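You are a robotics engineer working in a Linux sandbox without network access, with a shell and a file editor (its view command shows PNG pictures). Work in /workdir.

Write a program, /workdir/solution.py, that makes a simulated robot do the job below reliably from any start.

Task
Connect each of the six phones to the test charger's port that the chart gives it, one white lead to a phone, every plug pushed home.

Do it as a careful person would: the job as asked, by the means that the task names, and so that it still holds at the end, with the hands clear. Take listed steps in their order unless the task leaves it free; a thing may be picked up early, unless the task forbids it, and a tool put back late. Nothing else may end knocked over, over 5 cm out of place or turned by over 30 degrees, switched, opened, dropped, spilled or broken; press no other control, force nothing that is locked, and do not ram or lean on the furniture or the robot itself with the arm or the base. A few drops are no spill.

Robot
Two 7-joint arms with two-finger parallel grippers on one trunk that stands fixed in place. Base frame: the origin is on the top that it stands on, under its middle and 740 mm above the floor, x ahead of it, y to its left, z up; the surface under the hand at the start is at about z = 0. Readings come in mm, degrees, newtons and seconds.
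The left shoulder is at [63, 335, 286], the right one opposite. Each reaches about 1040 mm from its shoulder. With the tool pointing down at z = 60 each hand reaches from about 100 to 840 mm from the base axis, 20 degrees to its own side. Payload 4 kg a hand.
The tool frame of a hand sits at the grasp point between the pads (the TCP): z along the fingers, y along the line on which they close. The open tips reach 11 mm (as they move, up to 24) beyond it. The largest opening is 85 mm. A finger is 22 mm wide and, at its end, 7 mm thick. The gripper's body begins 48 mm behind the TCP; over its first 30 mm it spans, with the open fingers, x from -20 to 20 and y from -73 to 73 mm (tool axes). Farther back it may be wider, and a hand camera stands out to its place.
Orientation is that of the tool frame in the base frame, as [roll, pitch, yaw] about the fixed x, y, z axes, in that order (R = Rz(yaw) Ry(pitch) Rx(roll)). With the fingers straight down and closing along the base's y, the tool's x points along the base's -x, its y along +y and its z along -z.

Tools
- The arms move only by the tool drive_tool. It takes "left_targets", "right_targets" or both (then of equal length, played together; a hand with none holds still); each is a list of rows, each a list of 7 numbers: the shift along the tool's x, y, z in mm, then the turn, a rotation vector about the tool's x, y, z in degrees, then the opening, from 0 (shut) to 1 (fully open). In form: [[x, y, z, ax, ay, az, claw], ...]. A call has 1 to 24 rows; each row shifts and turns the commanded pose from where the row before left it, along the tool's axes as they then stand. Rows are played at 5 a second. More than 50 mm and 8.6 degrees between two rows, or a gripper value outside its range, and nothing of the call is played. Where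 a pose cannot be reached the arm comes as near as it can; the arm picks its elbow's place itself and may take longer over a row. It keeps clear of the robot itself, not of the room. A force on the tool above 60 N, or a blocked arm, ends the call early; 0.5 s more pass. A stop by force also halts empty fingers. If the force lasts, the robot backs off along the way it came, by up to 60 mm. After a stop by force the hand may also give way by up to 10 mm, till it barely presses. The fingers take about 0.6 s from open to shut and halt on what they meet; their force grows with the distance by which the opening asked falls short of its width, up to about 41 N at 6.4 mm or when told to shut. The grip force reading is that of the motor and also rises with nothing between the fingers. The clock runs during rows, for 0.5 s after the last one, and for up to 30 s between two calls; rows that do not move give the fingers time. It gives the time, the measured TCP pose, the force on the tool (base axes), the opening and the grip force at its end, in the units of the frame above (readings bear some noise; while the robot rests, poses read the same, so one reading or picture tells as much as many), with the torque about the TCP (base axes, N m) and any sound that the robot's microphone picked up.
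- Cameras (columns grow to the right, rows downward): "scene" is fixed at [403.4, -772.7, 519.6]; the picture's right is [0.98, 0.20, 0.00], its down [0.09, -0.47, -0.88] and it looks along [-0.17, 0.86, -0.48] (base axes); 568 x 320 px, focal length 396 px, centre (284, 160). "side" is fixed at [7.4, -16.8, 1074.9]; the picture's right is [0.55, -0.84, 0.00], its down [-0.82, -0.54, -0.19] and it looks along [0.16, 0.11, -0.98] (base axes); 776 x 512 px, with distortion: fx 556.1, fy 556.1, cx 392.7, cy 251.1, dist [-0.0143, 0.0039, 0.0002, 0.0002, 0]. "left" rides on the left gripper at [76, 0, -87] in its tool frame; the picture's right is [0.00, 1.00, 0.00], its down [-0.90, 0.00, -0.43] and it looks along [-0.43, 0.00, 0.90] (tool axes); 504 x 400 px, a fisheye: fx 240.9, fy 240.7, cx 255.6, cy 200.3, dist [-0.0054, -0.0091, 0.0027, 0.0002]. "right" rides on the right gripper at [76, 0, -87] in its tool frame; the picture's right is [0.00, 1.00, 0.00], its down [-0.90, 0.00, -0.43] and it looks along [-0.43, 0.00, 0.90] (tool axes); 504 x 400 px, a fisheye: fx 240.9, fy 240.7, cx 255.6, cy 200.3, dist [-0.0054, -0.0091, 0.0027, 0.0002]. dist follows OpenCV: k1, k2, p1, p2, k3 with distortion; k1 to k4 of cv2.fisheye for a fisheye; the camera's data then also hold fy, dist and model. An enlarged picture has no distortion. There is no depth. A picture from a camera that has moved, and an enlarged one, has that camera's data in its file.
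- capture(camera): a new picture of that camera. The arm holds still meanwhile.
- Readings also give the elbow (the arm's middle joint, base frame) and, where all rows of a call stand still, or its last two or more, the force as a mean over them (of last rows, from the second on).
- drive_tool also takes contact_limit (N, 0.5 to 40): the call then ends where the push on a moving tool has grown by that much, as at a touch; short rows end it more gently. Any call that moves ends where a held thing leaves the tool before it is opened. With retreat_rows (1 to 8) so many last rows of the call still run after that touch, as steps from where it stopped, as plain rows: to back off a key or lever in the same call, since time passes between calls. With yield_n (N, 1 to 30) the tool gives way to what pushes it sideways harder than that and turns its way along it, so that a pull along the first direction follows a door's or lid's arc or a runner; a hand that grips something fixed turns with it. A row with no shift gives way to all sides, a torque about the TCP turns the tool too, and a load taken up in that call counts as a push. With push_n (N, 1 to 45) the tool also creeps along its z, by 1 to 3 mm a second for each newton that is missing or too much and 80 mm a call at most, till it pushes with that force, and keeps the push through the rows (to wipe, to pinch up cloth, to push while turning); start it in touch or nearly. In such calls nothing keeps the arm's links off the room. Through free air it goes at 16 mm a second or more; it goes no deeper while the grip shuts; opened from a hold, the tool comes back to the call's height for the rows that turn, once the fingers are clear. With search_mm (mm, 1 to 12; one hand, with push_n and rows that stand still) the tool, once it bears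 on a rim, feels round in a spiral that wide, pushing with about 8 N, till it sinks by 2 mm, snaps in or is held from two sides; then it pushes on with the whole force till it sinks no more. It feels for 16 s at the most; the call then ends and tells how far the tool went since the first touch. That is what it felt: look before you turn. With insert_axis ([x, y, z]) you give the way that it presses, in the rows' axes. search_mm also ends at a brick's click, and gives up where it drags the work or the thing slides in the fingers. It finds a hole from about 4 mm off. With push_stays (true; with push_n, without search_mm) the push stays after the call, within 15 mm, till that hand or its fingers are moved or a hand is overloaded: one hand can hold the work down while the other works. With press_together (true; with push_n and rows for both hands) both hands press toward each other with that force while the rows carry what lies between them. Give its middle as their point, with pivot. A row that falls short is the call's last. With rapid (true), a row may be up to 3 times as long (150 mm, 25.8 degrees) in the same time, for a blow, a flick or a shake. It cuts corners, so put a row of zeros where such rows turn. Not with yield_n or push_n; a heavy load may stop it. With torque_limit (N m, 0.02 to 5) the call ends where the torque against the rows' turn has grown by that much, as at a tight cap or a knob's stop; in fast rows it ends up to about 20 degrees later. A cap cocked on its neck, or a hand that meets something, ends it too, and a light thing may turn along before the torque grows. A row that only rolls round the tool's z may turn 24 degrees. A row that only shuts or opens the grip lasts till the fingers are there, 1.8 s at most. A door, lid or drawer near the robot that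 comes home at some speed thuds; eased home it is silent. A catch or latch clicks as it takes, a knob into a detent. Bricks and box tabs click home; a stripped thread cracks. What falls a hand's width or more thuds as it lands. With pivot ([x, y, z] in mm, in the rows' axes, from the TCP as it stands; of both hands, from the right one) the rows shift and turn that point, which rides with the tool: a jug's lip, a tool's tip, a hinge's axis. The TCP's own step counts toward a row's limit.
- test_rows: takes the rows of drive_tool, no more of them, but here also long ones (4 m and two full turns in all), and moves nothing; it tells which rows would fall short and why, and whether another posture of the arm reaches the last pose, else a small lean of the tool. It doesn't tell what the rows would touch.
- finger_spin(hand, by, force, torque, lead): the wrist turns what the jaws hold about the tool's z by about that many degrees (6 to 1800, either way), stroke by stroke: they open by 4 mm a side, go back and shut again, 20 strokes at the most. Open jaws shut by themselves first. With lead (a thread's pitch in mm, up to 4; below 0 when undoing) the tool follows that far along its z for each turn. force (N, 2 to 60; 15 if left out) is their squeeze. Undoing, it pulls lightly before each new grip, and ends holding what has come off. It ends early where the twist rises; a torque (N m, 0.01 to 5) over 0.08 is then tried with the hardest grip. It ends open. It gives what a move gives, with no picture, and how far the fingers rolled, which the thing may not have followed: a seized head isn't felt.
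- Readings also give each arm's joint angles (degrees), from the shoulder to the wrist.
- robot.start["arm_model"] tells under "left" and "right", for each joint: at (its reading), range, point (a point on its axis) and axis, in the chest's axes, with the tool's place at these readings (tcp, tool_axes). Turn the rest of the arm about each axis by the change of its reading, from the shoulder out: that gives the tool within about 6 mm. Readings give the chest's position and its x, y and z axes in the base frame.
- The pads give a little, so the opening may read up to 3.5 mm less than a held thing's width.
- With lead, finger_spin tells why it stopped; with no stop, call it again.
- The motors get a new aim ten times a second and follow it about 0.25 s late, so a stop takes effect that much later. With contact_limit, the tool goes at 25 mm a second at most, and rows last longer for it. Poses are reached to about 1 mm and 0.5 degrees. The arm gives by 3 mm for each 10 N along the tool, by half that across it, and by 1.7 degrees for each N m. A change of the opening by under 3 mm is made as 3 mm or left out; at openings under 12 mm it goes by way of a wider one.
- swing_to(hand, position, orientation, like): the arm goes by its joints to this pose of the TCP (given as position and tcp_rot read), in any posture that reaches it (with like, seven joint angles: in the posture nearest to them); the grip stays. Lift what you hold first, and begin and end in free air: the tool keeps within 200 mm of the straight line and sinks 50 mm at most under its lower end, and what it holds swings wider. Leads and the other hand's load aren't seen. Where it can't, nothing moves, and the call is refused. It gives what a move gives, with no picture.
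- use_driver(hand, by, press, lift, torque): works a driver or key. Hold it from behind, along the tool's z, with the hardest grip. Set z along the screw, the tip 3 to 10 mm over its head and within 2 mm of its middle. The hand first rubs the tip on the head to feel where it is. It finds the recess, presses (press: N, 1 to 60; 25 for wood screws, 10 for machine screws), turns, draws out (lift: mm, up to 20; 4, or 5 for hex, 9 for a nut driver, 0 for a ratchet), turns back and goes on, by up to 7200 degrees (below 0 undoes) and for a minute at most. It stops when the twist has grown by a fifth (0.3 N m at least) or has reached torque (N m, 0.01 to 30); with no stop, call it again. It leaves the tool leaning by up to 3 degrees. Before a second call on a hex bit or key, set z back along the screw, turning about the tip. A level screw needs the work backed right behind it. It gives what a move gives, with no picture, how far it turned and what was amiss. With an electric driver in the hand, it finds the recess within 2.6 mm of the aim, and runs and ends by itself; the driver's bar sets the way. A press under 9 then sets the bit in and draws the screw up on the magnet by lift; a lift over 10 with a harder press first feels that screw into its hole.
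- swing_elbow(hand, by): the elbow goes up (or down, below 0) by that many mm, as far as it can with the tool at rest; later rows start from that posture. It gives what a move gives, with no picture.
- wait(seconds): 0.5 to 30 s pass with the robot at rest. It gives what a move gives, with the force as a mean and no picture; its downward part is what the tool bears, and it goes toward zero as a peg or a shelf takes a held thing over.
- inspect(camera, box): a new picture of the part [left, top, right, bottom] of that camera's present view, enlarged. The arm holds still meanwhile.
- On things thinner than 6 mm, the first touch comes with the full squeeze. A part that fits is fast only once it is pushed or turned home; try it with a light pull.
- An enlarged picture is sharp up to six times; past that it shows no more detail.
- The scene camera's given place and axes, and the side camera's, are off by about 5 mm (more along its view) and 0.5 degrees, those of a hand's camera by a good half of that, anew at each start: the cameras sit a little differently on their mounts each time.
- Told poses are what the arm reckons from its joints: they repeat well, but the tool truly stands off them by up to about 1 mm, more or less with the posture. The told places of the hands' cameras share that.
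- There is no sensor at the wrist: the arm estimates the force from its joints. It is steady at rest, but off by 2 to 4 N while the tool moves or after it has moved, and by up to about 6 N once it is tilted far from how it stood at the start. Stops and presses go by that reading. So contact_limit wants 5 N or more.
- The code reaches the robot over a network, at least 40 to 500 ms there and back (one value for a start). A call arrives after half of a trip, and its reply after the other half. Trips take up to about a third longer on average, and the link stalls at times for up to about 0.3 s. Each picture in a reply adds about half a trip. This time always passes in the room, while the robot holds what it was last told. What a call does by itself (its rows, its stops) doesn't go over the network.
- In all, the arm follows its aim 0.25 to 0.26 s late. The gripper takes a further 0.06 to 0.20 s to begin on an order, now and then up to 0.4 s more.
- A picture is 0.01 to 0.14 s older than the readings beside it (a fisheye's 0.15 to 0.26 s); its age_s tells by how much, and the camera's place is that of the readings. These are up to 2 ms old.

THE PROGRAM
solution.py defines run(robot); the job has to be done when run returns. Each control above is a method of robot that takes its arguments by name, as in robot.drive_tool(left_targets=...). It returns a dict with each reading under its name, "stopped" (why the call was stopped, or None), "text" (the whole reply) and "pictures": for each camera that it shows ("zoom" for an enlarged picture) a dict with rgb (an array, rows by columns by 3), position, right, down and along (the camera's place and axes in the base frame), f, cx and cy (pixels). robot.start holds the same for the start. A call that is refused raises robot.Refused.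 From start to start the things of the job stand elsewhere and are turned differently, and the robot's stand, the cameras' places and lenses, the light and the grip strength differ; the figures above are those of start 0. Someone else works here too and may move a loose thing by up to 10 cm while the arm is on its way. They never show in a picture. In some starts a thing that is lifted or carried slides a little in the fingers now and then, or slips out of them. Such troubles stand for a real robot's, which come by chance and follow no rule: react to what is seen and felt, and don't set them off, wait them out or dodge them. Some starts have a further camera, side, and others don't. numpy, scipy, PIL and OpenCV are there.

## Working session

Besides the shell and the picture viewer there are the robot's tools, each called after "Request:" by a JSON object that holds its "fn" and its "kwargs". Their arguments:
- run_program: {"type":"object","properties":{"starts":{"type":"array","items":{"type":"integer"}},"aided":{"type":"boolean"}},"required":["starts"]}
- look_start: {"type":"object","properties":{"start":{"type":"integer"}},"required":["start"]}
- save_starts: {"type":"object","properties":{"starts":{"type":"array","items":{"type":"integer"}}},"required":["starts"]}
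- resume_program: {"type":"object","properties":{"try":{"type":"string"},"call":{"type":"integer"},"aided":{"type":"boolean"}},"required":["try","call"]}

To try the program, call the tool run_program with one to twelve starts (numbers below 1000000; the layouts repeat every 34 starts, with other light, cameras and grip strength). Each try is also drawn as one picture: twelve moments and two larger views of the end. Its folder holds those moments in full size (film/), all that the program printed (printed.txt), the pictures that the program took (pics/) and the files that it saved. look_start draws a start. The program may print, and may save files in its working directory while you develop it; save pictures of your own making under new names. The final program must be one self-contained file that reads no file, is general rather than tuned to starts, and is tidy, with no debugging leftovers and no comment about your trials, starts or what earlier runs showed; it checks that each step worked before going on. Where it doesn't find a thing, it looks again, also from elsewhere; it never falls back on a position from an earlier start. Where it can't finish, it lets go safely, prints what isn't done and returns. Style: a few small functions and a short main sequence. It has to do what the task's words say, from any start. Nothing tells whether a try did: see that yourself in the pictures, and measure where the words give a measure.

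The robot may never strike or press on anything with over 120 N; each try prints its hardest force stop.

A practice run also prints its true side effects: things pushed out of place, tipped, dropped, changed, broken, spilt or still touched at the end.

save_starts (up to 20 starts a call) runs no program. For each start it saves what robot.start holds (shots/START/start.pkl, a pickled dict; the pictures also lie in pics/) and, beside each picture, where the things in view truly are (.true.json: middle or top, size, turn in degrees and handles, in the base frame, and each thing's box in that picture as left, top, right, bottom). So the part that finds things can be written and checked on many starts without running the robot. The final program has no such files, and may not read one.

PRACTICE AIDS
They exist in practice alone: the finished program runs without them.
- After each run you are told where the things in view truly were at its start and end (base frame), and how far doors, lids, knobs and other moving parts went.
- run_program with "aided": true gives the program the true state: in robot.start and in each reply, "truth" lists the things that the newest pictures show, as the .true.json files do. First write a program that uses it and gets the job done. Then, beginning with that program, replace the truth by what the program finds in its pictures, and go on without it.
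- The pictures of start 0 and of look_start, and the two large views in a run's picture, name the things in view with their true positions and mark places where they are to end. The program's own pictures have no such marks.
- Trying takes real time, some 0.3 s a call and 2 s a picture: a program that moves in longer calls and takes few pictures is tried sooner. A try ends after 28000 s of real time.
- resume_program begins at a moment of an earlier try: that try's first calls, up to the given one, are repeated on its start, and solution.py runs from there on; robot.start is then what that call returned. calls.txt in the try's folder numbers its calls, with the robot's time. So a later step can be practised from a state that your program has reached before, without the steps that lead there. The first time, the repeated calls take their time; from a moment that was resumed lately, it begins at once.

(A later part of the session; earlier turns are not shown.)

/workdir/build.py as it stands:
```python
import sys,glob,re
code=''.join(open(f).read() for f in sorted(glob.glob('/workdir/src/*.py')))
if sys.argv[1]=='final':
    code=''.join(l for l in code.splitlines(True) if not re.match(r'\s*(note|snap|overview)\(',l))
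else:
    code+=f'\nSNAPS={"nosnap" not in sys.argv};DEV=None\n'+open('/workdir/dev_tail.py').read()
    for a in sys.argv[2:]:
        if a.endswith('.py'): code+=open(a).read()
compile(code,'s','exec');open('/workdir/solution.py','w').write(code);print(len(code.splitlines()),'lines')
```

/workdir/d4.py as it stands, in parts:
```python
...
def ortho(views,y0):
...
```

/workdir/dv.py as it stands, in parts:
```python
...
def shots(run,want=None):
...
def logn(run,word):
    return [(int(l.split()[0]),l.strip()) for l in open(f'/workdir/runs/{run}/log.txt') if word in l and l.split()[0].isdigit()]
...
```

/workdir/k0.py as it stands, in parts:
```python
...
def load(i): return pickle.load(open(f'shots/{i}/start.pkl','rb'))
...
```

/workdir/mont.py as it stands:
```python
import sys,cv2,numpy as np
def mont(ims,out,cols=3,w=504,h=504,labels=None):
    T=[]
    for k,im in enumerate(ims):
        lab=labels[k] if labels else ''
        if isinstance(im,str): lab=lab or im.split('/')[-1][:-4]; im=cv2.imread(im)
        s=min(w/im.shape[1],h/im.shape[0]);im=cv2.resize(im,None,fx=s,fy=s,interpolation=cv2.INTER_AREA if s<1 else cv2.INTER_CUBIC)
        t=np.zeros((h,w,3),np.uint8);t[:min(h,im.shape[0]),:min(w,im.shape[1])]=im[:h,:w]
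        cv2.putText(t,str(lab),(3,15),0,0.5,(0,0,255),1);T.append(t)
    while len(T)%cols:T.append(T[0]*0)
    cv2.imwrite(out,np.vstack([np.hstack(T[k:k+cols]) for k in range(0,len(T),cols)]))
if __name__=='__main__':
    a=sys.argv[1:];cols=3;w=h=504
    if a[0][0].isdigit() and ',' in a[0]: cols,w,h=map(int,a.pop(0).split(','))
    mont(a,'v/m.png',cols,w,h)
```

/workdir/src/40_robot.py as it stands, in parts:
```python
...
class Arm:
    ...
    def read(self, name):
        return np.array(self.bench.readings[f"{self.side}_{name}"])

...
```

```bash
cd /workdir && python3 build.py dev && rm -rf src_024 && cp -r src src_024 && cat dev_tail.py
```

```text
1222 lines


# ---- dev only
import traceback, pickle, time, os
np.set_printoptions(precision=1, suppress=True, linewidth=200)
LOG = open('log.txt', 'w', buffering=1); CLOCK = [0, 0]; T0 = time.time(); REC = []
def fmt(a):
    if isinstance(a, (float, np.floating)): return f'{a:.2f}'
    if isinstance(a, np.ndarray): return '[' + ' '.join(f'{v:.1f}' if abs(v) > 1.5 else f'{v:.2f}' for v in a.ravel()) + ']'
    if isinstance(a, (list, tuple)): return '(' + ' '.join(map(fmt, a)) + ')'
    return str(a)
def note(*a): LOG.write(f'{CLOCK[1]:3d} {CLOCK[0]:5.0f} ' + ' '.join(map(fmt, a)) + '\n')
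def print(*a): pass
def snap(arm):
    if SNAPS: arm.look([206, 180, 306, 280])
def overview(bench):
    if SNAPS and 'side' in bench.robot.start['pictures']: bench.robot.capture(camera='side')
class Proxy:
    def __init__(s, r): s.r = r; s.start = r.start; s.Refused = r.Refused
    def __getattr__(s, name):
        def f(**k):
            CLOCK[1] += 1
            try: r = getattr(s.r, name)(**k)
            except s.Refused as e:
                note('  REFUSED', name, str(e)[:60], *([np.array(REC[-1][k['hand']+'_joint angles']) if REC and 'left_position' in REC[-1] else '', np.array(k['like']), np.array(k['position'])] if 'like' in k else [])); CLOCK[1] -= 1; raise
            CLOCK[0] = r.get('clock', CLOCK[0])
            REC.append(dict(n=CLOCK[1], name=name, args=k, real=time.time() - T0, **{a: b for a, b in r.items() if a not in ('pictures', 'arm_model')}))
            heard = [l for l in r['text'].split('\n') if 'heard' in l]
            if r['stopped'] and not ('contact_limit' in k or 'push_n' in k) or heard: note('  !', name, r['stopped'] if 'push_n' not in k else '', *heard)
            if name == 'swing_to':
                d = abs(np.array(r[k['hand'] + '_joint angles']) - k['like']).max()
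                if d > 30: note('  swing off like', d, np.array(k['like']), np.array(r[k['hand'] + '_joint angles']))
            if CLOCK[1] % 10 == 0: pickle.dump(REC, open('rec.pkl', 'wb'))
            return r
        return f
def save_state(bench, tag):
    pickle.dump(dict(phones=bench.phones, charger=bench.charger, pairs=bench.pairs, mounts=(bench.left.mount, bench.right.mount)), open('state.pkl', 'wb'))
def resumed(robot, path, claws=(0, 0)):
    st = pickle.load(open(path, 'rb'))
    robot.start = dict(robot.start, pictures=pickle.load(open('/workdir/shots/0/start.pkl', 'rb'))['pictures'])
    b = Bench(robot); b.phones, b.charger, b.pairs = st['phones'], st['charger'], st['pairs']
    b.left.mount, b.right.mount = st['mounts']; b.left.claw, b.right.claw = claws
    return b
_run = run
def run(robot):
    p = Proxy(robot)
    try: (DEV or _run)(p)
    except Exception: note(traceback.format_exc(limit=-4))
    note('END real', time.time() - T0); pickle.dump(REC, open('rec.pkl', 'wb'))
```

Request:
{"fn": "run_program", "kwargs": {"starts": [2,7,9,10,12,13,19,20,21,22,23,24], "aided": true}}

```text
start 2: the program ran to its end; ended at 3331 s after 1275 calls; force stops 0; side effects: none; picture: runs/024_start2/film.png
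truly, at the start (base frame, mm): white charging lead middle [63.0, 153.0, 2.0]; charging lead plug middle [89.0, 46.0, 4.0], turned 25.0 degrees; charging lead plug middle [127.0, 64.0, 4.0], turned 25.0 degrees; white charging lead middle [266.0, 251.0, 2.0]; charging lead plug middle [223.0, 147.0, 4.0], turned -12.0 degrees; charging lead plug middle [264.0, 143.0, 4.0], turned -9.0 degrees; white charging lead middle [331.0, 276.0, 2.0]; charging lead plug middle [309.0, 171.0, 4.0], turned 1.0 degrees; charging lead plug middle [350.0, 167.0, 4.0], turned 5.0 degrees; white charging lead middle [167.0, -179.0, 3.0]; charging lead plug middle [92.0, -98.0, 4.0], turned 32.0 degrees; charging lead plug middle [128.0, -75.0, 4.0], turned 31.0 degrees; white charging lead middle [213.0, -222.0, 3.0]; charging lead plug middle [188.0, -115.0, 4.0], turned 3.0 degrees; charging lead plug middle [230.0, -113.0, 4.0], turned 3.0 degrees; white charging lead middle [418.0, -300.0, 2.0]
truly, at the end (base frame, mm): white charging lead middle [424.0, 35.0, 132.0]; charging lead plug middle [354.0, -4.0, 51.0], turned -90.0 degrees; charging lead plug middle [467.0, -45.0, 159.0], turned 89.0 degrees; white charging lead middle [425.0, 88.0, 165.0]; charging lead plug middle [467.0, 195.0, 159.0], turned 93.0 degrees; charging lead plug middle [354.0, 38.0, 51.0], turned -90.0 degrees; white charging lead middle [407.0, 153.0, 119.0]; charging lead plug middle [354.0, 80.0, 51.0], turned -89.0 degrees; charging lead plug middle [467.0, 115.0, 159.0], turned 88.0 degrees; white charging lead middle [196.0, 59.0, 14.0]; charging lead plug middle [142.0, -46.0, 7.0], turned -29.0 degrees; charging lead plug middle [160.0, -29.0, 7.0], turned -29.0 degrees; white charging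 lead middle [425.0, -178.0, 120.0]; charging lead plug middle [356.0, -130.0, 51.0], turned 90.0 degrees; charging lead plug middle [467.0, -125.0, 159.0], turned -88.0 degrees; white charging lead middle [390.0, 45.0, 126.0]

start 7: the program ran to its end; ended at 3721 s after 1242 calls; force stops 0; side effects: none; picture: runs/024_start7/film.png
truly, at the start (base frame, mm): white charging lead middle [184.0, 178.0, 2.0]; charging lead plug middle [116.0, 91.0, 4.0], turned -27.0 degrees; charging lead plug middle [154.0, 72.0, 4.0], turned -27.0 degrees; white charging lead middle [285.0, 164.0, 4.0]; charging lead plug middle [226.0, 69.0, 4.0], turned 11.0 degrees; charging lead plug middle [267.0, 77.0, 4.0], turned 11.0 degrees; white charging lead middle [337.0, 237.0, 2.0]; charging lead plug middle [253.0, 165.0, 4.0], turned -38.0 degrees; charging lead plug middle [286.0, 139.0, 4.0], turned -39.0 degrees; white charging lead middle [224.0, -227.0, 2.0]; charging lead plug middle [191.0, -122.0, 4.0], turned 7.0 degrees; charging lead plug middle [233.0, -117.0, 4.0], turned 7.0 degrees; white charging lead middle [319.0, -232.0, 2.0]; charging lead plug middle [283.0, -128.0, 4.0], turned 8.0 degrees; charging lead plug middle [324.0, -122.0, 4.0], turned 8.0 degrees; white charging lead middle [405.0, -316.0, 2.0]
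truly, at the end (base frame, mm): white charging lead middle [437.0, 39.0, 144.0]; charging lead plug middle [389.0, 6.0, 51.0], turned -87.0 degrees; charging lead plug middle [467.0, -45.0, 159.0], turned 88.0 degrees; white charging lead middle [150.0, 141.0, 4.0]; charging lead plug middle [237.0, 174.0, 8.0], turned -147.0 degrees; charging lead plug middle [209.0, 184.0, 4.0], turned -71.0 degrees; white charging lead middle [461.0, -44.0, 150.0]; charging lead plug middle [467.0, 35.0, 159.0], turned 93.0 degrees; charging lead plug middle [391.0, -36.0, 51.0], turned -88.0 degrees; white charging lead middle [429.0, -59.0, 140.0]; charging lead plug middle [467.0, -125.0, 159.0], turned -92.0 degrees; charging lead plug middle [395.0, -120.0, 51.0], turned 93.0 degrees; white charging lead middle [398.0, 162.0, 113.0]; charging lead plug middle [467.0, 195.0, 159.0], turned -89.0 degrees; charging lead plug middle [387.0, 48.0, 51.0], turned 95.0 degrees; white charging lead middle [422.0, 164.0, 123.0]

start 9: the program ran to its end; ended at 1333 s after 542 calls; force stops 0; side effects: none; picture: runs/024_start9/film.png
truly, at the start (base frame, mm): white charging lead middle [272.0, 160.0, 2.0]; charging lead plug middle [213.0, 81.0, 4.0], turned -25.0 degrees; charging lead plug middle [251.0, 63.0, 4.0], turned -25.0 degrees; white charging lead middle [257.0, 337.0, 2.0]; charging lead plug middle [267.0, 228.0, 4.0], turned 16.0 degrees; charging lead plug middle [307.0, 240.0, 4.0], turned 16.0 degrees; white charging lead middle [363.0, 278.0, 2.0]; charging lead plug middle [354.0, 168.0, 4.0], turned 7.0 degrees; charging lead plug middle [396.0, 173.0, 4.0], turned 7.0 degrees; white charging lead middle [132.0, -237.0, 4.0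]; charging lead plug middle [80.0, -136.0, 4.0], turned 16.0 degrees; charging lead plug middle [124.0, -130.0, 4.0], turned 18.0 degrees; white charging lead middle [150.0, -183.0, 3.0]; charging lead plug middle [169.0, -75.0, 4.0], turned -23.0 degrees; charging lead plug middle [209.0, -89.0, 4.0], turned -17.0 degrees; white charging lead middle [399.0, -331.0, 2.0]
truly, at the end (base frame, mm): white charging lead middle [437.0, -47.0, 110.0]; charging lead plug middle [467.0, 35.0, 159.0], turned 93.0 degrees; charging lead plug middle [372.0, -29.0, 51.0], turned -78.0 degrees; white charging lead middle [386.0, 164.0, 117.0]; charging lead plug middle [353.0, 53.0, 51.0], turned -77.0 degrees; charging lead plug middle [467.0, 195.0, 159.0], turned 90.0 degrees; white charging lead middle [422.0, 53.0, 122.0]; charging lead plug middle [467.0, 115.0, 159.0], turned 93.0 degrees; charging lead plug middle [344.0, 94.0, 51.0], turned -79.0 degrees; white charging lead middle [407.0, -83.0, 94.0]; charging lead plug middle [466.0, -124.0, 159.0], turned -90.0 degrees; charging lead plug middle [390.0, -111.0, 51.0], turned 101.0 degrees; white charging lead middle [397.0, -169.0, 117.0]; charging lead plug middle [381.0, -70.0, 51.0], turned 103.0 degrees; charging lead plug middle [467.0, -205.0, 159.0], turned -90.0 degrees; white charging lead middle [422.0, 39.0, 134.0]

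start 10: the program ran to its end; ended at 1590 s after 605 calls; force stops 0; side effects: none; picture: runs/024_start10/film.png
truly, at the start (base frame, mm): white charging lead middle [204.0, 332.0, 2.0]; charging lead plug middle [185.0, 224.0, 4.0], turned 1.0 degrees; charging lead plug middle [227.0, 224.0, 4.0], turned 1.0 degrees; white charging lead middle [322.0, 395.0, 2.0]; charging lead plug middle [272.0, 296.0, 4.0], turned -15.0 degrees; charging lead plug middle [313.0, 285.0, 4.0], turned -15.0 degrees; white charging lead middle [408.0, 401.0, 2.0]; charging lead plug middle [376.0, 296.0, 4.0], turned -6.0 degrees; charging lead plug middle [418.0, 292.0, 4.0], turned -6.0 degrees; white charging lead middle [95.0, -113.0, 2.0]; charging lead plug middle [92.0, -2.0, 4.0], turned -9.0 degrees; charging lead plug middle [133.0, -9.0, 4.0], turned -9.0 degrees; white charging lead middle [282.0, -85.0, 2.0]; charging lead plug middle [219.0, 3.0, 4.0], turned 29.0 degrees; charging lead plug middle [256.0, 24.0, 4.0], turned 29.0 degrees; white charging lead middle [354.0, -246.0, 3.0]
truly, at the end (base frame, mm): white charging lead middle [425.0, 136.0, 150.0]; charging lead plug middle [384.0, 96.0, 51.0], turned -90.0 degrees; charging lead plug middle [469.0, 55.0, 159.0], turned 87.0 degrees; white charging lead middle [446.0, 195.0, 164.0]; charging lead plug middle [467.0, 296.0, 159.0], turned 93.0 degrees; charging lead plug middle [386.0, 138.0, 51.0], turned -93.0 degrees; white charging lead middle [440.0, 139.0, 142.0]; charging lead plug middle [467.0, 215.0, 159.0], turned 93.0 degrees; charging lead plug middle [388.0, 180.0, 51.0], turned -93.0 degrees; white charging lead middle [395.0, -84.0, 119.0]; charging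 lead plug middle [380.0, 12.0, 51.0], turned 87.0 degrees; charging lead plug middle [467.0, -105.0, 159.0], turned -89.0 degrees; white charging lead middle [431.0, 20.0, 105.0]; charging lead plug middle [467.0, -25.0, 159.0], turned -92.0 degrees; charging lead plug middle [377.0, -30.0, 51.0], turned 87.0 degrees; white charging lead middle [433.0, 66.0, 102.0]

start 12: the program ran to its end; ended at 1453 s after 613 calls; force stops 0; side effects: none; picture: runs/024_start12/film.png
truly, at the start (base frame, mm): white charging lead middle [295.0, 197.0, 2.0]; charging lead plug middle [230.0, 109.0, 4.0], turned -25.0 degrees; charging lead plug middle [267.0, 90.0, 4.0], turned -25.0 degrees; white charging lead middle [297.0, 330.0, 3.0]; charging lead plug middle [265.0, 223.0, 4.0], turned -4.0 degrees; charging lead plug middle [310.0, 221.0, 4.0], turned -7.0 degrees; white charging lead middle [434.0, 319.0, 2.0]; charging lead plug middle [385.0, 220.0, 4.0], turned -15.0 degrees; charging lead plug middle [426.0, 210.0, 4.0], turned -15.0 degrees; white charging lead middle [263.0, -186.0, 3.0]; charging lead plug middle [220.0, -85.0, 4.0], turned 12.0 degrees; charging lead plug middle [261.0, -76.0, 4.0], turned 12.0 degrees; white charging lead middle [253.0, -329.0, 2.0]; charging lead plug middle [285.0, -223.0, 4.0], turned -28.0 degrees; charging lead plug middle [322.0, -243.0, 4.0], turned -28.0 degrees; white charging lead middle [354.0, -339.0, 2.0]
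truly, at the end (base frame, mm): white charging lead middle [400.0, -141.0, 123.0]; charging lead plug middle [467.0, -205.0, 159.0], turned 90.0 degrees; charging lead plug middle [396.0, -35.0, 51.0], turned -89.0 degrees; white charging lead middle [439.0, 102.0, 169.0]; charging lead plug middle [467.0, 195.0, 159.0], turned 93.0 degrees; charging lead plug middle [388.0, 91.0, 51.0], turned -88.0 degrees; white charging lead middle [434.0, 69.0, 115.0]; charging lead plug middle [467.0, 115.0, 159.0], turned 93.0 degrees; charging lead plug middle [385.0, 133.0, 51.0], turned -87.0 degrees; white charging lead middle [439.0, -39.0, 137.0]; charging lead plug middle [467.0, -125.0, 159.0], turned -92.0 degrees; charging lead plug middle [397.0, -77.0, 51.0], turned 92.0 degrees; white charging lead middle [410.0, 422.0, 4.0]; charging lead plug middle [357.0, 337.0, 4.0], turned 113.0 degrees; charging lead plug middle [296.0, 382.0, 5.0], turned 140.0 degrees; white charging lead middle [411.0, 77.0, 122.0]

start 13: the program ran to its end; ended at 1304 s after 590 calls; force stops 1, the hardest at 66 N; side effects: none; picture: runs/024_start13/film.png
truly, at the start (base frame, mm): white charging lead middle [222.0, 432.0, 2.0]; charging lead plug middle [187.0, 327.0, 4.0], turned -7.0 degrees; charging lead plug middle [229.0, 322.0, 4.0], turned -7.0 degrees; white charging lead middle [360.0, 512.0, 3.0]; charging lead plug middle [287.0, 429.0, 4.0], turned -30.0 degrees; charging lead plug middle [323.0, 409.0, 4.0], turned -29.0 degrees; white charging lead middle [419.0, 540.0, 3.0]; charging lead plug middle [381.0, 438.0, 4.0], turned -11.0 degrees; charging lead plug middle [414.0, 430.0, 4.0], turned -12.0 degrees; white charging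 lead middle [140.0, -121.0, 2.0]; charging lead plug middle [188.0, -22.0, 4.0], turned -37.0 degrees; charging lead plug middle [222.0, -47.0, 4.0], turned -37.0 degrees; white charging lead middle [265.0, -7.0, 3.0]; charging lead plug middle [201.0, 84.0, 4.0], turned 24.0 degrees; charging lead plug middle [240.0, 100.0, 4.0], turned 24.0 degrees; white charging lead middle [308.0, -107.0, 2.0]
truly, at the end (base frame, mm): white charging lead middle [392.0, 360.0, 112.0]; charging lead plug middle [380.0, 241.0, 51.0], turned -85.0 degrees; charging lead plug middle [467.0, 395.0, 159.0], turned 90.0 degrees; white charging lead middle [424.0, 358.0, 112.0]; charging lead plug middle [375.0, 284.0, 51.0], turned -83.0 degrees; charging lead plug middle [466.0, 316.0, 161.0], turned 89.0 degrees; white charging lead middle [444.0, 64.0, 102.0]; charging lead plug middle [467.0, -5.0, 159.0], turned -91.0 degrees; charging lead plug middle [394.0, 116.0, 52.0], turned 95.0 degrees; white charging lead middle [435.0, 236.0, 142.0]; charging lead plug middle [467.0, 155.0, 159.0], turned -92.0 degrees; charging lead plug middle [384.0, 200.0, 51.0], turned 96.0 degrees; white charging lead middle [437.0, 17.0, 129.0]; charging lead plug middle [467.0, 75.0, 159.0], turned 92.0 degrees; charging lead plug middle [398.0, 75.0, 51.0], turned -85.0 degrees; white charging lead middle [463.0, 152.0, 145.0]

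start 19: the program ran to its end; ended at 3399 s after 1180 calls; force stops 0; side effects: none; picture: runs/024_start19/film.png
truly, at the start (base frame, mm): white charging lead middle [241.0, 167.0, 3.0]; charging lead plug middle [276.0, 61.0, 4.0], turned 30.0 degrees; charging lead plug middle [312.0, 84.0, 4.0], turned 27.0 degrees; white charging lead middle [262.0, 209.0, 4.0]; charging lead plug middle [180.0, 138.0, 4.0], turned -37.0 degrees; charging lead plug middle [211.0, 109.0, 4.0], turned -38.0 degrees; white charging lead middle [301.0, 272.0, 3.0]; charging lead plug middle [308.0, 161.0, 4.0], turned 12.0 degrees; charging lead plug middle [344.0, 173.0, 4.0], turned 14.0 degrees; white charging lead middle [227.0, -264.0, 3.0]; charging lead plug middle [171.0, -165.0, 4.0], turned 23.0 degrees; charging lead plug middle [211.0, -160.0, 4.0], turned 26.0 degrees; white charging lead middle [230.0, -191.0, 14.0]; charging lead plug middle [213.0, -85.0, 7.0], turned -145.0 degrees; charging lead plug middle [255.0, -86.0, 7.0], turned 124.0 degrees; white charging lead middle [436.0, -316.0, 2.0]
truly, at the end (base frame, mm): white charging lead middle [451.0, -49.0, 150.0]; charging lead plug middle [469.0, 35.0, 159.0], turned 93.0 degrees; charging lead plug middle [390.0, -29.0, 52.0], turned -89.0 degrees; white charging lead middle [402.0, 164.0, 114.0]; charging lead plug middle [389.0, 56.0, 51.0], turned -87.0 degrees; charging lead plug middle [467.0, 195.0, 159.0], turned 89.0 degrees; white charging lead middle [432.0, 168.0, 122.0]; charging lead plug middle [388.0, 99.0, 52.0], turned -88.0 degrees; charging lead plug middle [467.0, 115.0, 159.0], turned 89.0 degrees; white charging lead middle [431.0, -59.0,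 133.0]; charging lead plug middle [392.0, -113.0, 51.0], turned -89.0 degrees; charging lead plug middle [467.0, -125.0, 159.0], turned 87.0 degrees; white charging lead middle [443.0, 23.0, 109.0]; charging lead plug middle [467.0, -45.0, 159.0], turned -92.0 degrees; charging lead plug middle [389.0, 13.0, 52.0], turned 92.0 degrees; white charging lead middle [436.0, -316.0, 2.0]

start 20: the program ran to its end; ended at 1257 s after 572 calls; force stops 0; side effects: none; picture: runs/024_start20/film.png
truly, at the start (base frame, mm): white charging lead middle [27.0, 154.0, 2.0]; charging lead plug middle [78.0, 57.0, 4.0], turned 39.0 degrees; charging lead plug middle [111.0, 83.0, 4.0], turned 39.0 degrees; white charging lead middle [188.0, 261.0, 2.0]; charging lead plug middle [157.0, 155.0, 4.0], turned -5.0 degrees; charging lead plug middle [199.0, 151.0, 4.0], turned -5.0 degrees; white charging lead middle [426.0, 291.0, 2.0]; charging lead plug middle [367.0, 198.0, 4.0], turned -22.0 degrees; charging lead plug middle [406.0, 183.0, 4.0], turned -22.0 degrees; white charging lead middle [198.0, -203.0, 3.0]; charging lead plug middle [194.0, -94.0, 4.0], turned -10.0 degrees; charging lead plug middle [235.0, -101.0, 4.0], turned -10.0 degrees; white charging lead middle [209.0, -303.0, 2.0]; charging lead plug middle [179.0, -197.0, 4.0], turned 5.0 degrees; charging lead plug middle [221.0, -194.0, 4.0], turned 5.0 degrees; white charging lead middle [348.0, -301.0, 2.0]
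truly, at the end (base frame, mm): white charging lead middle [403.0, 55.0, 107.0]; charging lead plug middle [376.0, -21.0, 51.0], turned -97.0 degrees; charging lead plug middle [466.0, 35.0, 159.0], turned 88.0 degrees; white charging lead middle [406.0, 167.0, 109.0]; charging lead plug middle [388.0, 62.0, 51.0], turned -96.0 degrees; charging lead plug middle [467.0, 195.0, 159.0], turned 89.0 degrees; white charging lead middle [436.0, 46.0, 133.0]; charging lead plug middle [469.0, 115.0, 159.0], turned 93.0 degrees; charging lead plug middle [394.0, 104.0, 51.0], turned -100.0 degrees; white charging lead middle [427.0, -65.0, 105.0]; charging lead plug middle [467.0, -125.0, 159.0], turned -92.0 degrees; charging lead plug middle [363.0, -104.0, 51.0], turned 81.0 degrees; white charging lead middle [439.0, -115.0, 108.0]; charging lead plug middle [467.0, -205.0, 159.0], turned -91.0 degrees; charging lead plug middle [369.0, -63.0, 51.0], turned 80.0 degrees; white charging lead middle [430.0, 42.0, 134.0]

start 21: the program ran to its end; ended at 1166 s after 627 calls; force stops 0; side effects: none; picture: runs/024_start21/film.png
truly, at the start (base frame, mm): white charging lead middle [89.0, 173.0, 2.0]; charging lead plug middle [119.0, 67.0, 4.0], turned 27.0 degrees; charging lead plug middle [157.0, 86.0, 4.0], turned 27.0 degrees; white charging lead middle [163.0, 206.0, 2.0]; charging lead plug middle [205.0, 104.0, 4.0], turned 33.0 degrees; charging lead plug middle [240.0, 127.0, 4.0], turned 33.0 degrees; white charging lead middle [401.0, 322.0, 2.0]; charging lead plug middle [373.0, 216.0, 4.0], turned -4.0 degrees; charging lead plug middle [415.0, 213.0, 4.0], turned -4.0 degrees; white charging lead middle [139.0, -199.0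, 2.0]; charging lead plug middle [117.0, -91.0, 4.0], turned 1.0 degrees; charging lead plug middle [159.0, -91.0, 4.0], turned 1.0 degrees; white charging lead middle [281.0, -235.0, 2.0]; charging lead plug middle [234.0, -135.0, 4.0], turned 14.0 degrees; charging lead plug middle [275.0, -125.0, 4.0], turned 14.0 degrees; white charging lead middle [426.0, -317.0, 2.0]
truly, at the end (base frame, mm): white charging lead middle [380.0, 56.0, 129.0]; charging lead plug middle [364.0, -20.0, 51.0], turned -78.0 degrees; charging lead plug middle [467.0, 35.0, 159.0], turned 88.0 degrees; white charging lead middle [421.0, 94.0, 165.0]; charging lead plug middle [467.0, 195.0, 159.0], turned 93.0 degrees; charging lead plug middle [349.0, 63.0, 51.0], turned -80.0 degrees; white charging lead middle [421.0, 62.0, 117.0]; charging lead plug middle [467.0, 115.0, 159.0], turned 93.0 degrees; charging lead plug middle [341.0, 104.0, 51.0], turned -81.0 degrees; white charging lead middle [429.0, -50.0, 140.0]; charging lead plug middle [467.0, -125.0, 159.0], turned -93.0 degrees; charging lead plug middle [380.0, -102.0, 51.0], turned 102.0 degrees; white charging lead middle [435.0, -105.0, 123.0]; charging lead plug middle [467.0, -204.0, 159.0], turned -92.0 degrees; charging lead plug middle [372.0, -61.0, 51.0], turned 102.0 degrees; white charging lead middle [422.0, 39.0, 127.0]

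start 22: the program ran to its end; ended at 1218 s after 571 calls; force stops 0; side effects: none; picture: runs/024_start22/film.png
truly, at the start (base frame, mm): white charging lead middle [122.0, 441.0, 2.0]; charging lead plug middle [147.0, 333.0, 4.0], turned 24.0 degrees; charging lead plug middle [185.0, 350.0, 4.0], turned 24.0 degrees; white charging lead middle [199.0, 422.0, 2.0]; charging lead plug middle [237.0, 319.0, 4.0], turned 32.0 degrees; charging lead plug middle [273.0, 341.0, 4.0], turned 32.0 degrees; white charging lead middle [357.0, 488.0, 2.0]; charging lead plug middle [369.0, 378.0, 4.0], turned 18.0 degrees; charging lead plug middle [409.0, 391.0, 4.0], turned 18.0 degrees; white charging lead middle [231.0, -91.0, 2.0]; charging lead plug middle [196.0, 13.0, 4.0], turned 8.0 degrees; charging lead plug middle [238.0, 19.0, 4.0], turned 8.0 degrees; white charging lead middle [263.0, -4.0, 2.0]; charging lead plug middle [211.0, 94.0, 4.0], turned -19.0 degrees; charging lead plug middle [250.0, 80.0, 4.0], turned -19.0 degrees; white charging lead middle [356.0, -112.0, 2.0]
truly, at the end (base frame, mm): white charging lead middle [396.0, 376.0, 110.0]; charging lead plug middle [373.0, 269.0, 51.0], turned -91.0 degrees; charging lead plug middle [467.0, 395.0, 159.0], turned 88.0 degrees; white charging lead middle [429.0, 149.0, 100.0]; charging lead plug middle [467.0, 155.0, 159.0], turned 92.0 degrees; charging lead plug middle [372.0, 226.0, 51.0], turned -92.0 degrees; white charging lead middle [244.0, 299.0, 42.0]; charging lead plug middle [107.0, 373.0, 5.0], turned 28.0 degrees; charging lead plug middle [373.0, 314.0, 53.0], turned -91.0 degrees; white charging lead middle [436.0, 89.0, 115.0]; charging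 lead plug middle [467.0, -5.0, 159.0], turned -93.0 degrees; charging lead plug middle [371.0, 142.0, 51.0], turned 89.0 degrees; white charging lead middle [264.0, 101.0, 37.0]; charging lead plug middle [237.0, 238.0, 7.0], turned 155.0 degrees; charging lead plug middle [369.0, 98.0, 52.0], turned -91.0 degrees; white charging lead middle [400.0, 264.0, 126.0]

start 23: the program ran to its end; ended at 1181 s after 571 calls; force stops 0; side effects: none; picture: runs/024_start23/film.png
truly, at the start (base frame, mm): white charging lead middle [221.0, 196.0, 4.0]; charging lead plug middle [166.0, 105.0, 4.0], turned -25.0 degrees; charging lead plug middle [204.0, 88.0, 4.0], turned -25.0 degrees; white charging lead middle [220.0, 286.0, 2.0]; charging lead plug middle [191.0, 180.0, 4.0], turned -4.0 degrees; charging lead plug middle [233.0, 177.0, 4.0], turned -4.0 degrees; white charging lead middle [321.0, 277.0, 2.0]; charging lead plug middle [327.0, 167.0, 4.0], turned 14.0 degrees; charging lead plug middle [367.0, 177.0, 4.0], turned 14.0 degrees; white charging lead middle [185.0, -176.0, 2.0]; charging lead plug middle [126.0, -82.0, 4.0], turned 21.0 degrees; charging lead plug middle [165.0, -67.0, 4.0], turned 21.0 degrees; white charging lead middle [267.0, -240.0, 2.0]; charging lead plug middle [221.0, -140.0, 4.0], turned 14.0 degrees; charging lead plug middle [262.0, -130.0, 4.0], turned 14.0 degrees; white charging lead middle [367.0, -336.0, 2.0]
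truly, at the end (base frame, mm): white charging lead middle [389.0, 45.0, 105.0]; charging lead plug middle [354.0, -36.0, 51.0], turned -100.0 degrees; charging lead plug middle [467.0, 35.0, 159.0], turned 89.0 degrees; white charging lead middle [396.0, 158.0, 113.0]; charging lead plug middle [368.0, 47.0, 51.0], turned -99.0 degrees; charging lead plug middle [467.0, 195.0, 159.0], turned 91.0 degrees; white charging lead middle [425.0, 156.0, 117.0]; charging lead plug middle [375.0, 88.0, 51.0], turned -99.0 degrees; charging lead plug middle [467.0, 115.0, 159.0], turned 88.0 degrees; white charging lead middle [423.0, -98.0, 158.0]; charging lead plug middle [467.0, -205.0, 159.0], turned -91.0 degrees; charging lead plug middle [347.0, -77.0, 51.0], turned 79.0 degrees; white charging lead middle [392.0, -100.0, 100.0]; charging lead plug middle [340.0, -118.0, 51.0], turned 79.0 degrees; charging lead plug middle [467.0, -125.0, 159.0], turned -89.0 degrees; white charging lead middle [428.0, 38.0, 143.0]

start 24: the program ran to its end; ended at 1199 s after 562 calls; force stops 0; side effects: none; picture: runs/024_start24/film.png
truly, at the start (base frame, mm): white charging lead middle [221.0, 266.0, 2.0]; charging lead plug middle [194.0, 159.0, 4.0], turned -3.0 degrees; charging lead plug middle [236.0, 157.0, 4.0], turned -3.0 degrees; white charging lead middle [156.0, 150.0, 2.0]; charging lead plug middle [194.0, 47.0, 4.0], turned 31.0 degrees; charging lead plug middle [230.0, 69.0, 4.0], turned 31.0 degrees; white charging lead middle [358.0, 310.0, 2.0]; charging lead plug middle [362.0, 200.0, 4.0], turned 13.0 degrees; charging lead plug middle [403.0, 210.0, 4.0], turned 13.0 degrees; white charging lead middle [164.0, -177.0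, 2.0]; charging lead plug middle [135.0, -71.0, 4.0], turned 4.0 degrees; charging lead plug middle [177.0, -68.0, 4.0], turned 4.0 degrees; white charging lead middle [340.0, -331.0, 2.0]; charging lead plug middle [275.0, -242.0, 4.0], turned 25.0 degrees; charging lead plug middle [313.0, -224.0, 4.0], turned 25.0 degrees; white charging lead middle [423.0, -284.0, 4.0]
truly, at the end (base frame, mm): white charging lead middle [424.0, -44.0, 145.0]; charging lead plug middle [467.0, 35.0, 159.0], turned 93.0 degrees; charging lead plug middle [348.0, -21.0, 51.0], turned -94.0 degrees; white charging lead middle [410.0, 95.0, 174.0]; charging lead plug middle [467.0, 195.0, 159.0], turned 93.0 degrees; charging lead plug middle [352.0, 62.0, 51.0], turned -95.0 degrees; white charging lead middle [424.0, 56.0, 122.0]; charging lead plug middle [467.0, 115.0, 159.0], turned 93.0 degrees; charging lead plug middle [355.0, 104.0, 51.0], turned -95.0 degrees; white charging lead middle [424.0, -113.0, 123.0]; charging lead plug middle [467.0, -205.0, 159.0], turned -92.0 degrees; charging lead plug middle [345.0, -64.0, 51.0], turned 87.0 degrees; white charging lead middle [405.0, -169.0, 126.0]; charging lead plug middle [342.0, -106.0, 51.0], turned 87.0 degrees; charging lead plug middle [469.0, -125.0, 159.0], turned -87.0 degrees; white charging lead middle [426.0, 9.0, 100.0]
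```

```bash
cd /workdir; cat lg2.sh; for s in 2 7 9 10 12 13 19 20 21 22 23 24; do echo "== $s: $(grep -c TROUBLE runs/024_start$s/log.txt) troubles; $(grep -E 'FINISHED|GIVING' runs/024_start$s/log.txt | tr '\n' ' ')"; grep -E "TROUBLE|pop|Traceback|drag" runs/024_start$s/log.txt | head -8 | cut -c1-150; done
```

```text
# lg2.sh run from to : log without the routine lines
grep -v -E "^    |^  File|Traceback|^$" /workdir/runs/$1/log.txt | awk -v a=${2:-0} -v b=${3:-99999} '$1>=a && $1<=b' | grep -v -E " (held|socket|touch|pushed|charger|calibrate|survey) [\[0-9]" | sed 's/; the commanded pose is now the measured one//; s/stopped in row/row/; s/<run_path>.//; s/drive_tool //; s/  */ /g' | cut -c1-${4:-140}
== 2: 35 troubles; 1273  3327 GIVING UP too many steps failed 1274  3331 FINISHED (2 2 2 2 0 2) 0 
239   544 TROUBLE 3 plug_phone the plug did not go home
255   561 TROUBLE 3 plug_phone the plug did not go home
440   940 TROUBLE 6 plug_phone the plug did not go home
456   957 TROUBLE 6 plug_phone the plug did not go home
472   974 TROUBLE 6 plug_phone the plug did not go home
574  1194 TROUBLE 5 take_lead no lead was found within reach
598  1267 TROUBLE 5 take_lead no lead was found within reach
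622  1340 TROUBLE 5 take_lead no lead was found within reach
== 7: 37 troubles; 1240  3712 GIVING UP too many steps failed 1241  3721 FINISHED (2 2 2 2 0 2) 0 
130   345 TROUBLE 2 pass_back the right hand did not get the plug
141   371 TROUBLE 2 pass_back the right hand did not get the plug
258   642 TROUBLE 4 pass_back the right hand did not get the plug
269   668 TROUBLE 4 pass_back the right hand did not get the plug
280   694 TROUBLE 4 pass_back the right hand did not get the plug
364   874 TROUBLE 4 plug_charger the plug did not go home
551  1270 TROUBLE 6 plug_charger the plug did not go home
588  1358 TROUBLE 5 take_lead no lead was found within reach
== 9: 0 troubles; 541  1333 FINISHED (2 2 2 2 2 2) 0 
== 10: 3 troubles; 604  1589 FINISHED (2 2 2 2 2 2) 0 
296   779 TROUBLE 4 pass_back the right hand did not get the plug
308   810 TROUBLE 4 pass_back the right hand did not get the plug
320   841 TROUBLE 4 pass_back the right hand did not get the plug
514  1356 drag ([183.0 41.5 80.9] (0 right 14 0 0 0))
== 12: 2 troubles; 611  1452 FINISHED (2 2 2 2 2 2) 1 
132   347 TROUBLE 2 pass_back the right hand did not get the plug
256   642 TROUBLE 4 plug_phone the plug sits askew in the fingers
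442  1049   ! swing_to None heard: pop
== 13: 2 troubles; 590  1304 FINISHED (2 2 2 2 2 2) 0 
443   979 TROUBLE 5 take_lead stopped (left hand): the force on the tool passed its limit at 66 N (the readings are from after the stop); the commande
509  1153 TROUBLE 5 plug_phone the plug sits askew in the fingers
== 19: 30 troubles; 1177  3392 GIVING UP too many steps failed 1179  3399 FINISHED (2 2 2 2 0 2) 0 
477  1050 TROUBLE 5 take_lead the plug is no longer there
491  1094 TROUBLE 5 take_lead no lead was found within reach
505  1141 TROUBLE 5 take_lead no lead was found within reach
527  1214 TROUBLE 5 take_lead the plug is no longer there
554  1306 TROUBLE 5 take_lead the plug is no longer there
568  1352 TROUBLE 5 take_lead no lead was found within reach
596  1450 TROUBLE 5 take_lead the plug is no longer there
623  1543 TROUBLE 5 take_lead the plug is no longer there
== 20: 3 troubles; 572  1257 FINISHED (2 2 2 2 2 2) 0 
145   344 TROUBLE 2 plug_phone the plug did not go home
410   916 TROUBLE 6 plug_phone the plug did not go home
528  1177 TROUBLE 5 plug_phone the plug did not go home
== 21: 7 troubles; 627  1166 FINISHED (2 2 2 2 2 2) 0 
 84   172 TROUBLE 1 plug_charger the plug did not go home
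188   369 TROUBLE 2 plug_charger the plug did not go home
263   522 TROUBLE 4 plug_phone the plug did not go home
279   538 TROUBLE 4 plug_phone the plug did not go home
404   759 TROUBLE 3 plug_charger the plug did not go home
563  1078 TROUBLE 5 plug_phone the plug did not go home
605  1132 TROUBLE 5 plug_charger the plug did not go home
== 22: 3 troubles; 571  1218 FINISHED (2 2 2 2 2 2) 2 
101   237   ! swing_to None heard: pop, thud
436   982   ! swing_to None heard: pop, thud
507  1133 TROUBLE 5 plug_charger the socket was not seen
518  1144 TROUBLE 5 plug_charger the socket was not seen
529  1154 TROUBLE 5 plug_charger the socket was not seen
== 23: 2 troubles; 570  1181 FINISHED (2 2 2 2 2 2) 0 
145   326 TROUBLE 2 plug_phone the plug did not go home
426   877 TROUBLE 6 pass_back stopped in row 3 (left hand): the held thing left the tool; the commanded pose is now the measured one
== 24: 2 troubles; 562  1199 FINISHED (2 2 2 2 2 2) 0 
330   742 TROUBLE 3 plug_phone the plug did not go home
432   944 TROUBLE 6 plug_phone the plug did not go home
```

```bash
cd /workdir && cat d2.py d3.py d4.py dv.py; for s in 2 7 19; do echo == $s; grep -E " (plugs|pick|drag|TROUBLE 5)" runs/024_start$s/log.txt | head -17 | cut -c1-330; done
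```

```text
exec(open('dv.py').read())
run,a,b=sys.argv[1],int(sys.argv[2]),int(sys.argv[3])
for r in rec(run):
    if a<=r['n']<=b:
        if 'left_position' in r:
            h=r['args'].get('hand') or ('left' if 'left_targets' in r['args'] else 'right')
            T=toolof(r,h)
            print(r['n'],r['name'][:5],h[0],T[:3,3].round(),'x',T[:3,0].round(1),'z',T[:3,2].round(1),'op',r[h+'_opening'],'F',np.array(r[h+'_contact_force']).round(),(r['stopped'] or '')[:30],r['text'].partition('heard:')[2][:12].strip())
        else: print(r['n'],r['name'],r['args'].get('camera'))
exec(open('dv.py').read())
ims=[];labs=[]
for a in sys.argv[2:]:
    s,ns=a.split(':');run=sys.argv[1]+'_start'+s;ns=list(map(int,ns.split(',')))
    for v in shots(run,ns): ims.append(v.file);labs.append(f'{s}:{v.r["n"]} {v.cam}')
mont(ims,'v/m.png',3,560,440,labs)
exec(open('dv.py').read())
def ortho(views,y0):
    P=grid(np.arange(520,-60,-1.5),np.arange(y0+480,y0-520,-1.5),[2]).reshape(-1,len(np.arange(y0+480,y0-520,-1.5)),3)
    best=np.full(P.shape[:2],-9.);out=np.zeros(P.shape,np.uint8)
    for v in views:
        d=P-v.position;c=(d@v.axes[:,2])/np.linalg.norm(d,axis=2);px=v.pixel(P)
        ok=(px[...,0]>5)&(px[...,0]<499)&(px[...,1]>2)&(px[...,1]<232+0*px[...,0])|((px[...,1]<300)&(abs(px[...,0]-255)<85))
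        w=np.where(ok&(px[...,1]>2)&(c>0.45),100/np.linalg.norm(d,axis=2),-10)
        im=v.sample(v.picture['rgb'],P);m=w>best;out[m]=im[m];best[m]=w[m]
    return out
if __name__=='__main__':
    fs=[];labs=[]
    for s in sys.argv[2:]:
        run=f'{sys.argv[1]}_start{s}';n=logn(run,' plugs ')[0][0];y0=pickle.load(open(f'runs/{run}/state.pkl','rb'))['phones'][1]
        V=shots(run,lambda r:r['name']=='capture' and r['n']<=n)[-3:]
        cv2.imwrite(f'v/o{s}.png',ortho(V,y0)[...,::-1]);fs.append(f'v/o{s}.png');labs.append(s)
    mont(fs,'v/m.png',3,667,387,labs)
import glob,pickle,time,sys,json
exec(''.join(open(f).read() for f in sorted(glob.glob('/workdir/src/*.py'))))
from lib0 import loadpic
np.set_printoptions(precision=2,suppress=True,linewidth=200)
def note(*a): print(*a)
def rec(run): return pickle.load(open(f'/workdir/runs/{run}/rec.pkl','rb'))
def toolof(r,h): return shift(*r[h+'_position'])@turn('xyz',*r[h+'_tcp_rot'])
def camof(p):
    c=np.eye(4);c[:3]=np.column_stack([p[k] for k in('right','down','along','position')]);return c
def told(run):
    s=int(run.split('start')[1]);out={}
    st=pickle.load(open(f'/workdir/shots/{s}/start.pkl','rb')) if s<34 else None
    for h in(LEFT,RIGHT):
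        if st: out[h]=np.linalg.solve(toolof(st,h),camof(st['pictures'][h]))
    return out
def mounts(run):
    try: return dict(zip((LEFT,RIGHT),pickle.load(open(f'/workdir/runs/{run}/state.pkl','rb'))['mounts']))
    except Exception: return told(run)
def shots(run,want=None):
    files=sorted(f[:-4] for f in glob.glob(f'/workdir/runs/{run}/pics/*.png') if '/000_' not in f);out=[];last=None;M=mounts(run);k=-1
    for r in rec(run):
        if 'left_position' in r: last=r
        if r['name'] in('capture','inspect') and k+1<len(files):
            k+=1
            if last is None: continue
            h=r['args']['camera'];T={a:toolof(last,a) for a in(LEFT,RIGHT)}
            if want is not None and not(want(r) if callable(want) else r['n'] in want): continue
            p=loadpic(files[k]);v=View(p,T[h]@M[h] if h in T else camof(p));v.file=files[k]+'.png';v.cam=h;v.T=T;v.r=r;v.last=last;v.run=run;out.append(v)
    return out
def draw(v,pts,col=(0,255,255),im=None):
    im=v.picture['rgb'][...,::-1].copy() if im is None else im
    for q in v.pixel(np.array(pts,float)): cv2.circle(im,tuple(int(round(x)) for x in q),2,col,-1)
    return im
def boxpts(F,w=6.5,t=4): return (grid([-t,t],[-w,w],[-12,12])@F[:3,:3].T+F[:3,3])
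from mont import mont
def logn(run,word):
    return [(int(l.split()[0]),l.strip()) for l in open(f'/workdir/runs/{run}/log.txt') if word in l and l.split()[0].isdigit()]
def at(R,n): return next(r for r in R if r['n']==n)
def tplugs(r): return [t for t in r.get('truth') or [] if 'plug' in t['name']]
def tleads(r): return [t for t in r.get('truth') or [] if 'plug' not in t['name']]
def nearest(r,p): return min(tplugs(r),key=lambda t:np.linalg.norm(np.array(t['centre'])-p[:3]))
== 2
 15    52 plugs 3 ([351.0 165.0 -85.0] [310.0 169.0 -89.0] [265.0 141.0 -100.0] [224.0 146.0 -103.0] [231.0 -117.0 93.0] [188.0 -120.0 92.0] [128.0 62.0 -67.0] [89.0 44.0 -68.0] [128.0 -79.0 122.0] [92.0 -103.0 123.0] [374.0 -200.0 101.0] [415.0 -192.0 101.0])
 18    65 pick [351.3 165.4 -84.9] ([349.4 168.2 -84.9]) (0 right 14 0 0 0) [0.00 -0.00 -0.00]
 98   243 plugs 3 ([266.0 142.0 -100.0] [225.0 146.0 -103.0] [188.0 -119.0 92.0] [128.0 62.0 -67.0] [231.0 -117.0 93.0] [90.0 45.0 -69.0] [128.0 -79.0 122.0] [92.0 -102.0 124.0] [374.0 -200.0 101.0] [415.0 -193.0 101.0])
102   254 pick [224.8 146.3 -103.1] ([222.7 148.1 -102.2]) (0 right 14 0 0 0) [-0.00 -0.00 -0.00]
183   429 plugs 3 ([127.0 63.0 -67.0] [188.0 -119.0 92.0] [231.0 -116.0 92.0] [89.0 45.0 -67.0] [128.0 -78.0 121.0] [92.0 -101.0 123.0] [373.0 -200.0 101.0] [414.0 -192.0 100.0])
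188   449 pick [127.5 62.6 -66.7] ([127.4 63.2 -65.3]) (250 left -12 180 0 0) [0.00 -0.00 -0.00]
311   672 plugs 3 ([231.0 -116.0 92.0] [188.0 -119.0 92.0] [128.0 -79.0 123.0] [92.0 -101.0 124.0] [374.0 -200.0 101.0] [415.0 -192.0 100.0])
314   680 pick [374.2 -199.8 101.3] ([374.7 -200.0 102.2]) (0 right 14 0 0 0) [-0.00 0.00 0.00]
395   849 plugs 3 ([233.0 -116.0 94.0] [188.0 -119.0 92.0] [129.0 -78.0 121.0] [93.0 -101.0 123.0])
399   858 pick [233.2 -116.1 93.8] ([232.7 -113.4 92.9]) (0 right 14 0 0 0) [-0.00 0.00 0.00]
574  1194 plugs 5 ()
574  1194 TROUBLE 5 take_lead no lead was found within reach
598  1267 plugs 5 ()
598  1267 TROUBLE 5 take_lead no lead was found within reach
622  1340 plugs 5 ()
622  1340 TROUBLE 5 take_lead no lead was found within reach
646  1414 plugs 5 ()
== 7
 15    54 plugs 3 ([326.0 -120.0 99.0] [268.0 79.0 -81.0] [228.0 71.0 -80.0] [284.0 -126.0 98.0] [235.0 -115.0 96.0] [193.0 -120.0 97.0] [119.0 95.0 -118.0] [157.0 76.0 -118.0] [288.0 141.0 -128.0] [388.0 -209.0 87.0] [430.0 -212.0 88.0])
 18    62 pick [387.9 -208.6 87.1] ([387.8 -209.2 88.9]) (0 right 14 0 0 0) [0.00 0.00 0.00]
101   264 plugs 3 ([324.0 -120.0 87.0] [227.0 71.0 -80.0] [269.0 79.0 -81.0] [235.0 -115.0 97.0] [285.0 -126.0 98.0] [194.0 -120.0 97.0] [119.0 94.0 -118.0] [157.0 75.0 -118.0] [288.0 141.0 -128.0])
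104   273 pick [284.6 -126.0 98.2] ([283.0 -129.5 98.7]) (0 right 14 0 0 0) [-0.00 0.00 0.00]
228   564 plugs 3 ([228.0 71.0 -80.0] [269.0 79.0 -80.0] [235.0 -115.0 96.0] [194.0 -121.0 98.0] [119.0 93.0 -118.0] [157.0 75.0 -117.0] [288.0 141.0 -128.0])
232   579 pick [227.8 70.7 -80.4] ([224.5 70.3 -79.1]) (0 right 14 0 0 0) [0.00 -0.00 -0.00]
295   739 plugs 3 ([288.0 141.0 -129.0] [255.0 164.0 -129.0] [235.0 -115.0 96.0] [194.0 -120.0 97.0] [157.0 75.0 -117.0] [119.0 94.0 -118.0] [227.0 195.0 -92.0])
299   752 pick [254.5 164.2 -129.3] ([252.3 163.4 -128.4]) (0 right 14 0 0 0) [-0.00 -0.00 -0.00]
396   945 plugs 3 ([236.0 -114.0 97.0] [194.0 -119.0 98.0] [120.0 94.0 -118.0] [157.0 75.0 -118.0] [227.0 195.0 -94.0])
400   956 pick [157.3 75.4 -117.8] ([153.0 73.5 -116.0]) (0 right 14 0 0 0) [-0.00 -0.00 -0.00]
481  1130 plugs 3 ([235.0 -115.0 96.0] [194.0 -120.0 98.0] [211.0 186.0 23.0])
484  1138 pick [193.6 -120.0 97.8] ([191.4 -123.2 96.9]) (0 right 14 0 0 0) [-0.00 0.00 0.00]
588  1358 plugs 5 ([496.0 -45.0 -137.0])
588  1358 TROUBLE 5 take_lead no lead was found within reach
602  1409 plugs 3 ([212.0 186.0 22.0])
606  1429 pick [211.9 185.8 22.2] () (0 right 14 0 0 0)
606  1429 TROUBLE 5 take_lead the plug is no longer there
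== 19
 16    51 plugs 3 ([344.0 173.0 -76.0] [309.0 161.0 -78.0] [312.0 84.0 -64.0] [276.0 62.0 -61.0] [181.0 139.0 -127.0] [211.0 109.0 -128.0] [211.0 -91.0 105.0] [253.0 -92.0 76.0] [170.0 -167.0 112.0] [210.0 -161.0 115.0])
 19    66 pick [344.4 173.1 -76.4] ([343.8 174.7 -76.4]) (0 right 14 0 0 0) [0.00 -0.00 -0.00]
118   281 plugs 3 ([313.0 84.0 -64.0] [276.0 62.0 -61.0] [212.0 109.0 -128.0] [181.0 139.0 -128.0] [212.0 -92.0 105.0] [253.0 -92.0 76.0] [170.0 -168.0 113.0] [210.0 -162.0 114.0])
122   293 pick [212.2 109.3 -128.4] ([211.8 108.4 -128.0]) (0 right 14 0 0 0) [-0.00 -0.00 -0.00]
204   474 plugs 3 ([227.0 22.0 -92.0] [330.0 34.0 -66.0] [211.0 -91.0 105.0] [252.0 -92.0 76.0] [170.0 -167.0 113.0] [210.0 -162.0 115.0])
208   488 pick [226.7 22.4 -91.6] ([227.6 22.9 -91.1]) (0 right 14 0 0 0) [-0.00 -0.00 -0.00]
286   648 plugs 3 ([211.0 -90.0 106.0] [253.0 -91.0 77.0] [171.0 -168.0 112.0] [210.0 -162.0 115.0])
289   657 pick [210.8 -90.4 106.2] ([212.2 -89.3 103.1]) (0 right 14 0 0 0) [-0.00 0.00 0.00]
387   858 plugs 3 ([196.0 -92.0 170.0] [180.0 -141.0 -148.0])
390   867 pick [195.8 -92.4 170.2] ([198.5 -92.9 169.3]) (0 right 14 0 0 0) [-0.00 0.00 0.00]
473  1036 plugs 4 ([395.0 -216.0 138.0] [390.0 -234.0 133.0])
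477  1050 pick [389.8 -233.9 133.3] () (0 right 14 0 0 0)
477  1050 TROUBLE 5 take_lead the plug is no longer there
491  1094 plugs 3 ([489.0 -62.0 126.0])
491  1094 TROUBLE 5 take_lead no lead was found within reach
505  1141 plugs 3 ([489.0 -61.0 126.0])
505  1141 TROUBLE 5 take_lead no lead was found within reach
```

```bash
cd /workdir && cat > f1.py <<'E'
exec(open('dv.py').read())
exec(open('d4.py').read().split("if __name__")[0].split('\n',1)[1])
# f1.py TAG s:n ... top-down mosaic of the looks before call n
fs=[];labs=[]
for a in sys.argv[2:]:
    s,n=a.split(':');n=int(n);run=f'{sys.argv[1]}_start{s}';y0=pickle.load(open(f'runs/{run}/state.pkl','rb'))['phones'][1]
    k=int([l for m,l in logn(run,' plugs ') if m==n][0].split()[3]);k=3 if k==3 else k if k==4 else 6
    V=shots(run,lambda r:r['name']=='capture' and n-40<=r['n']<=n)[-k:]
    cv2.imwrite(f'v/o{len(fs)}.png',ortho(V,y0)[...,::-1]);fs.append(f'v/o{len(fs)}.png');labs.append(a)
mont(fs,'v/m.png',2,900,522,labs)
E
python3 f1.py 024 2:395 2:574 7:481 7:588 19:387 19:473
```

```text
(no output)
```

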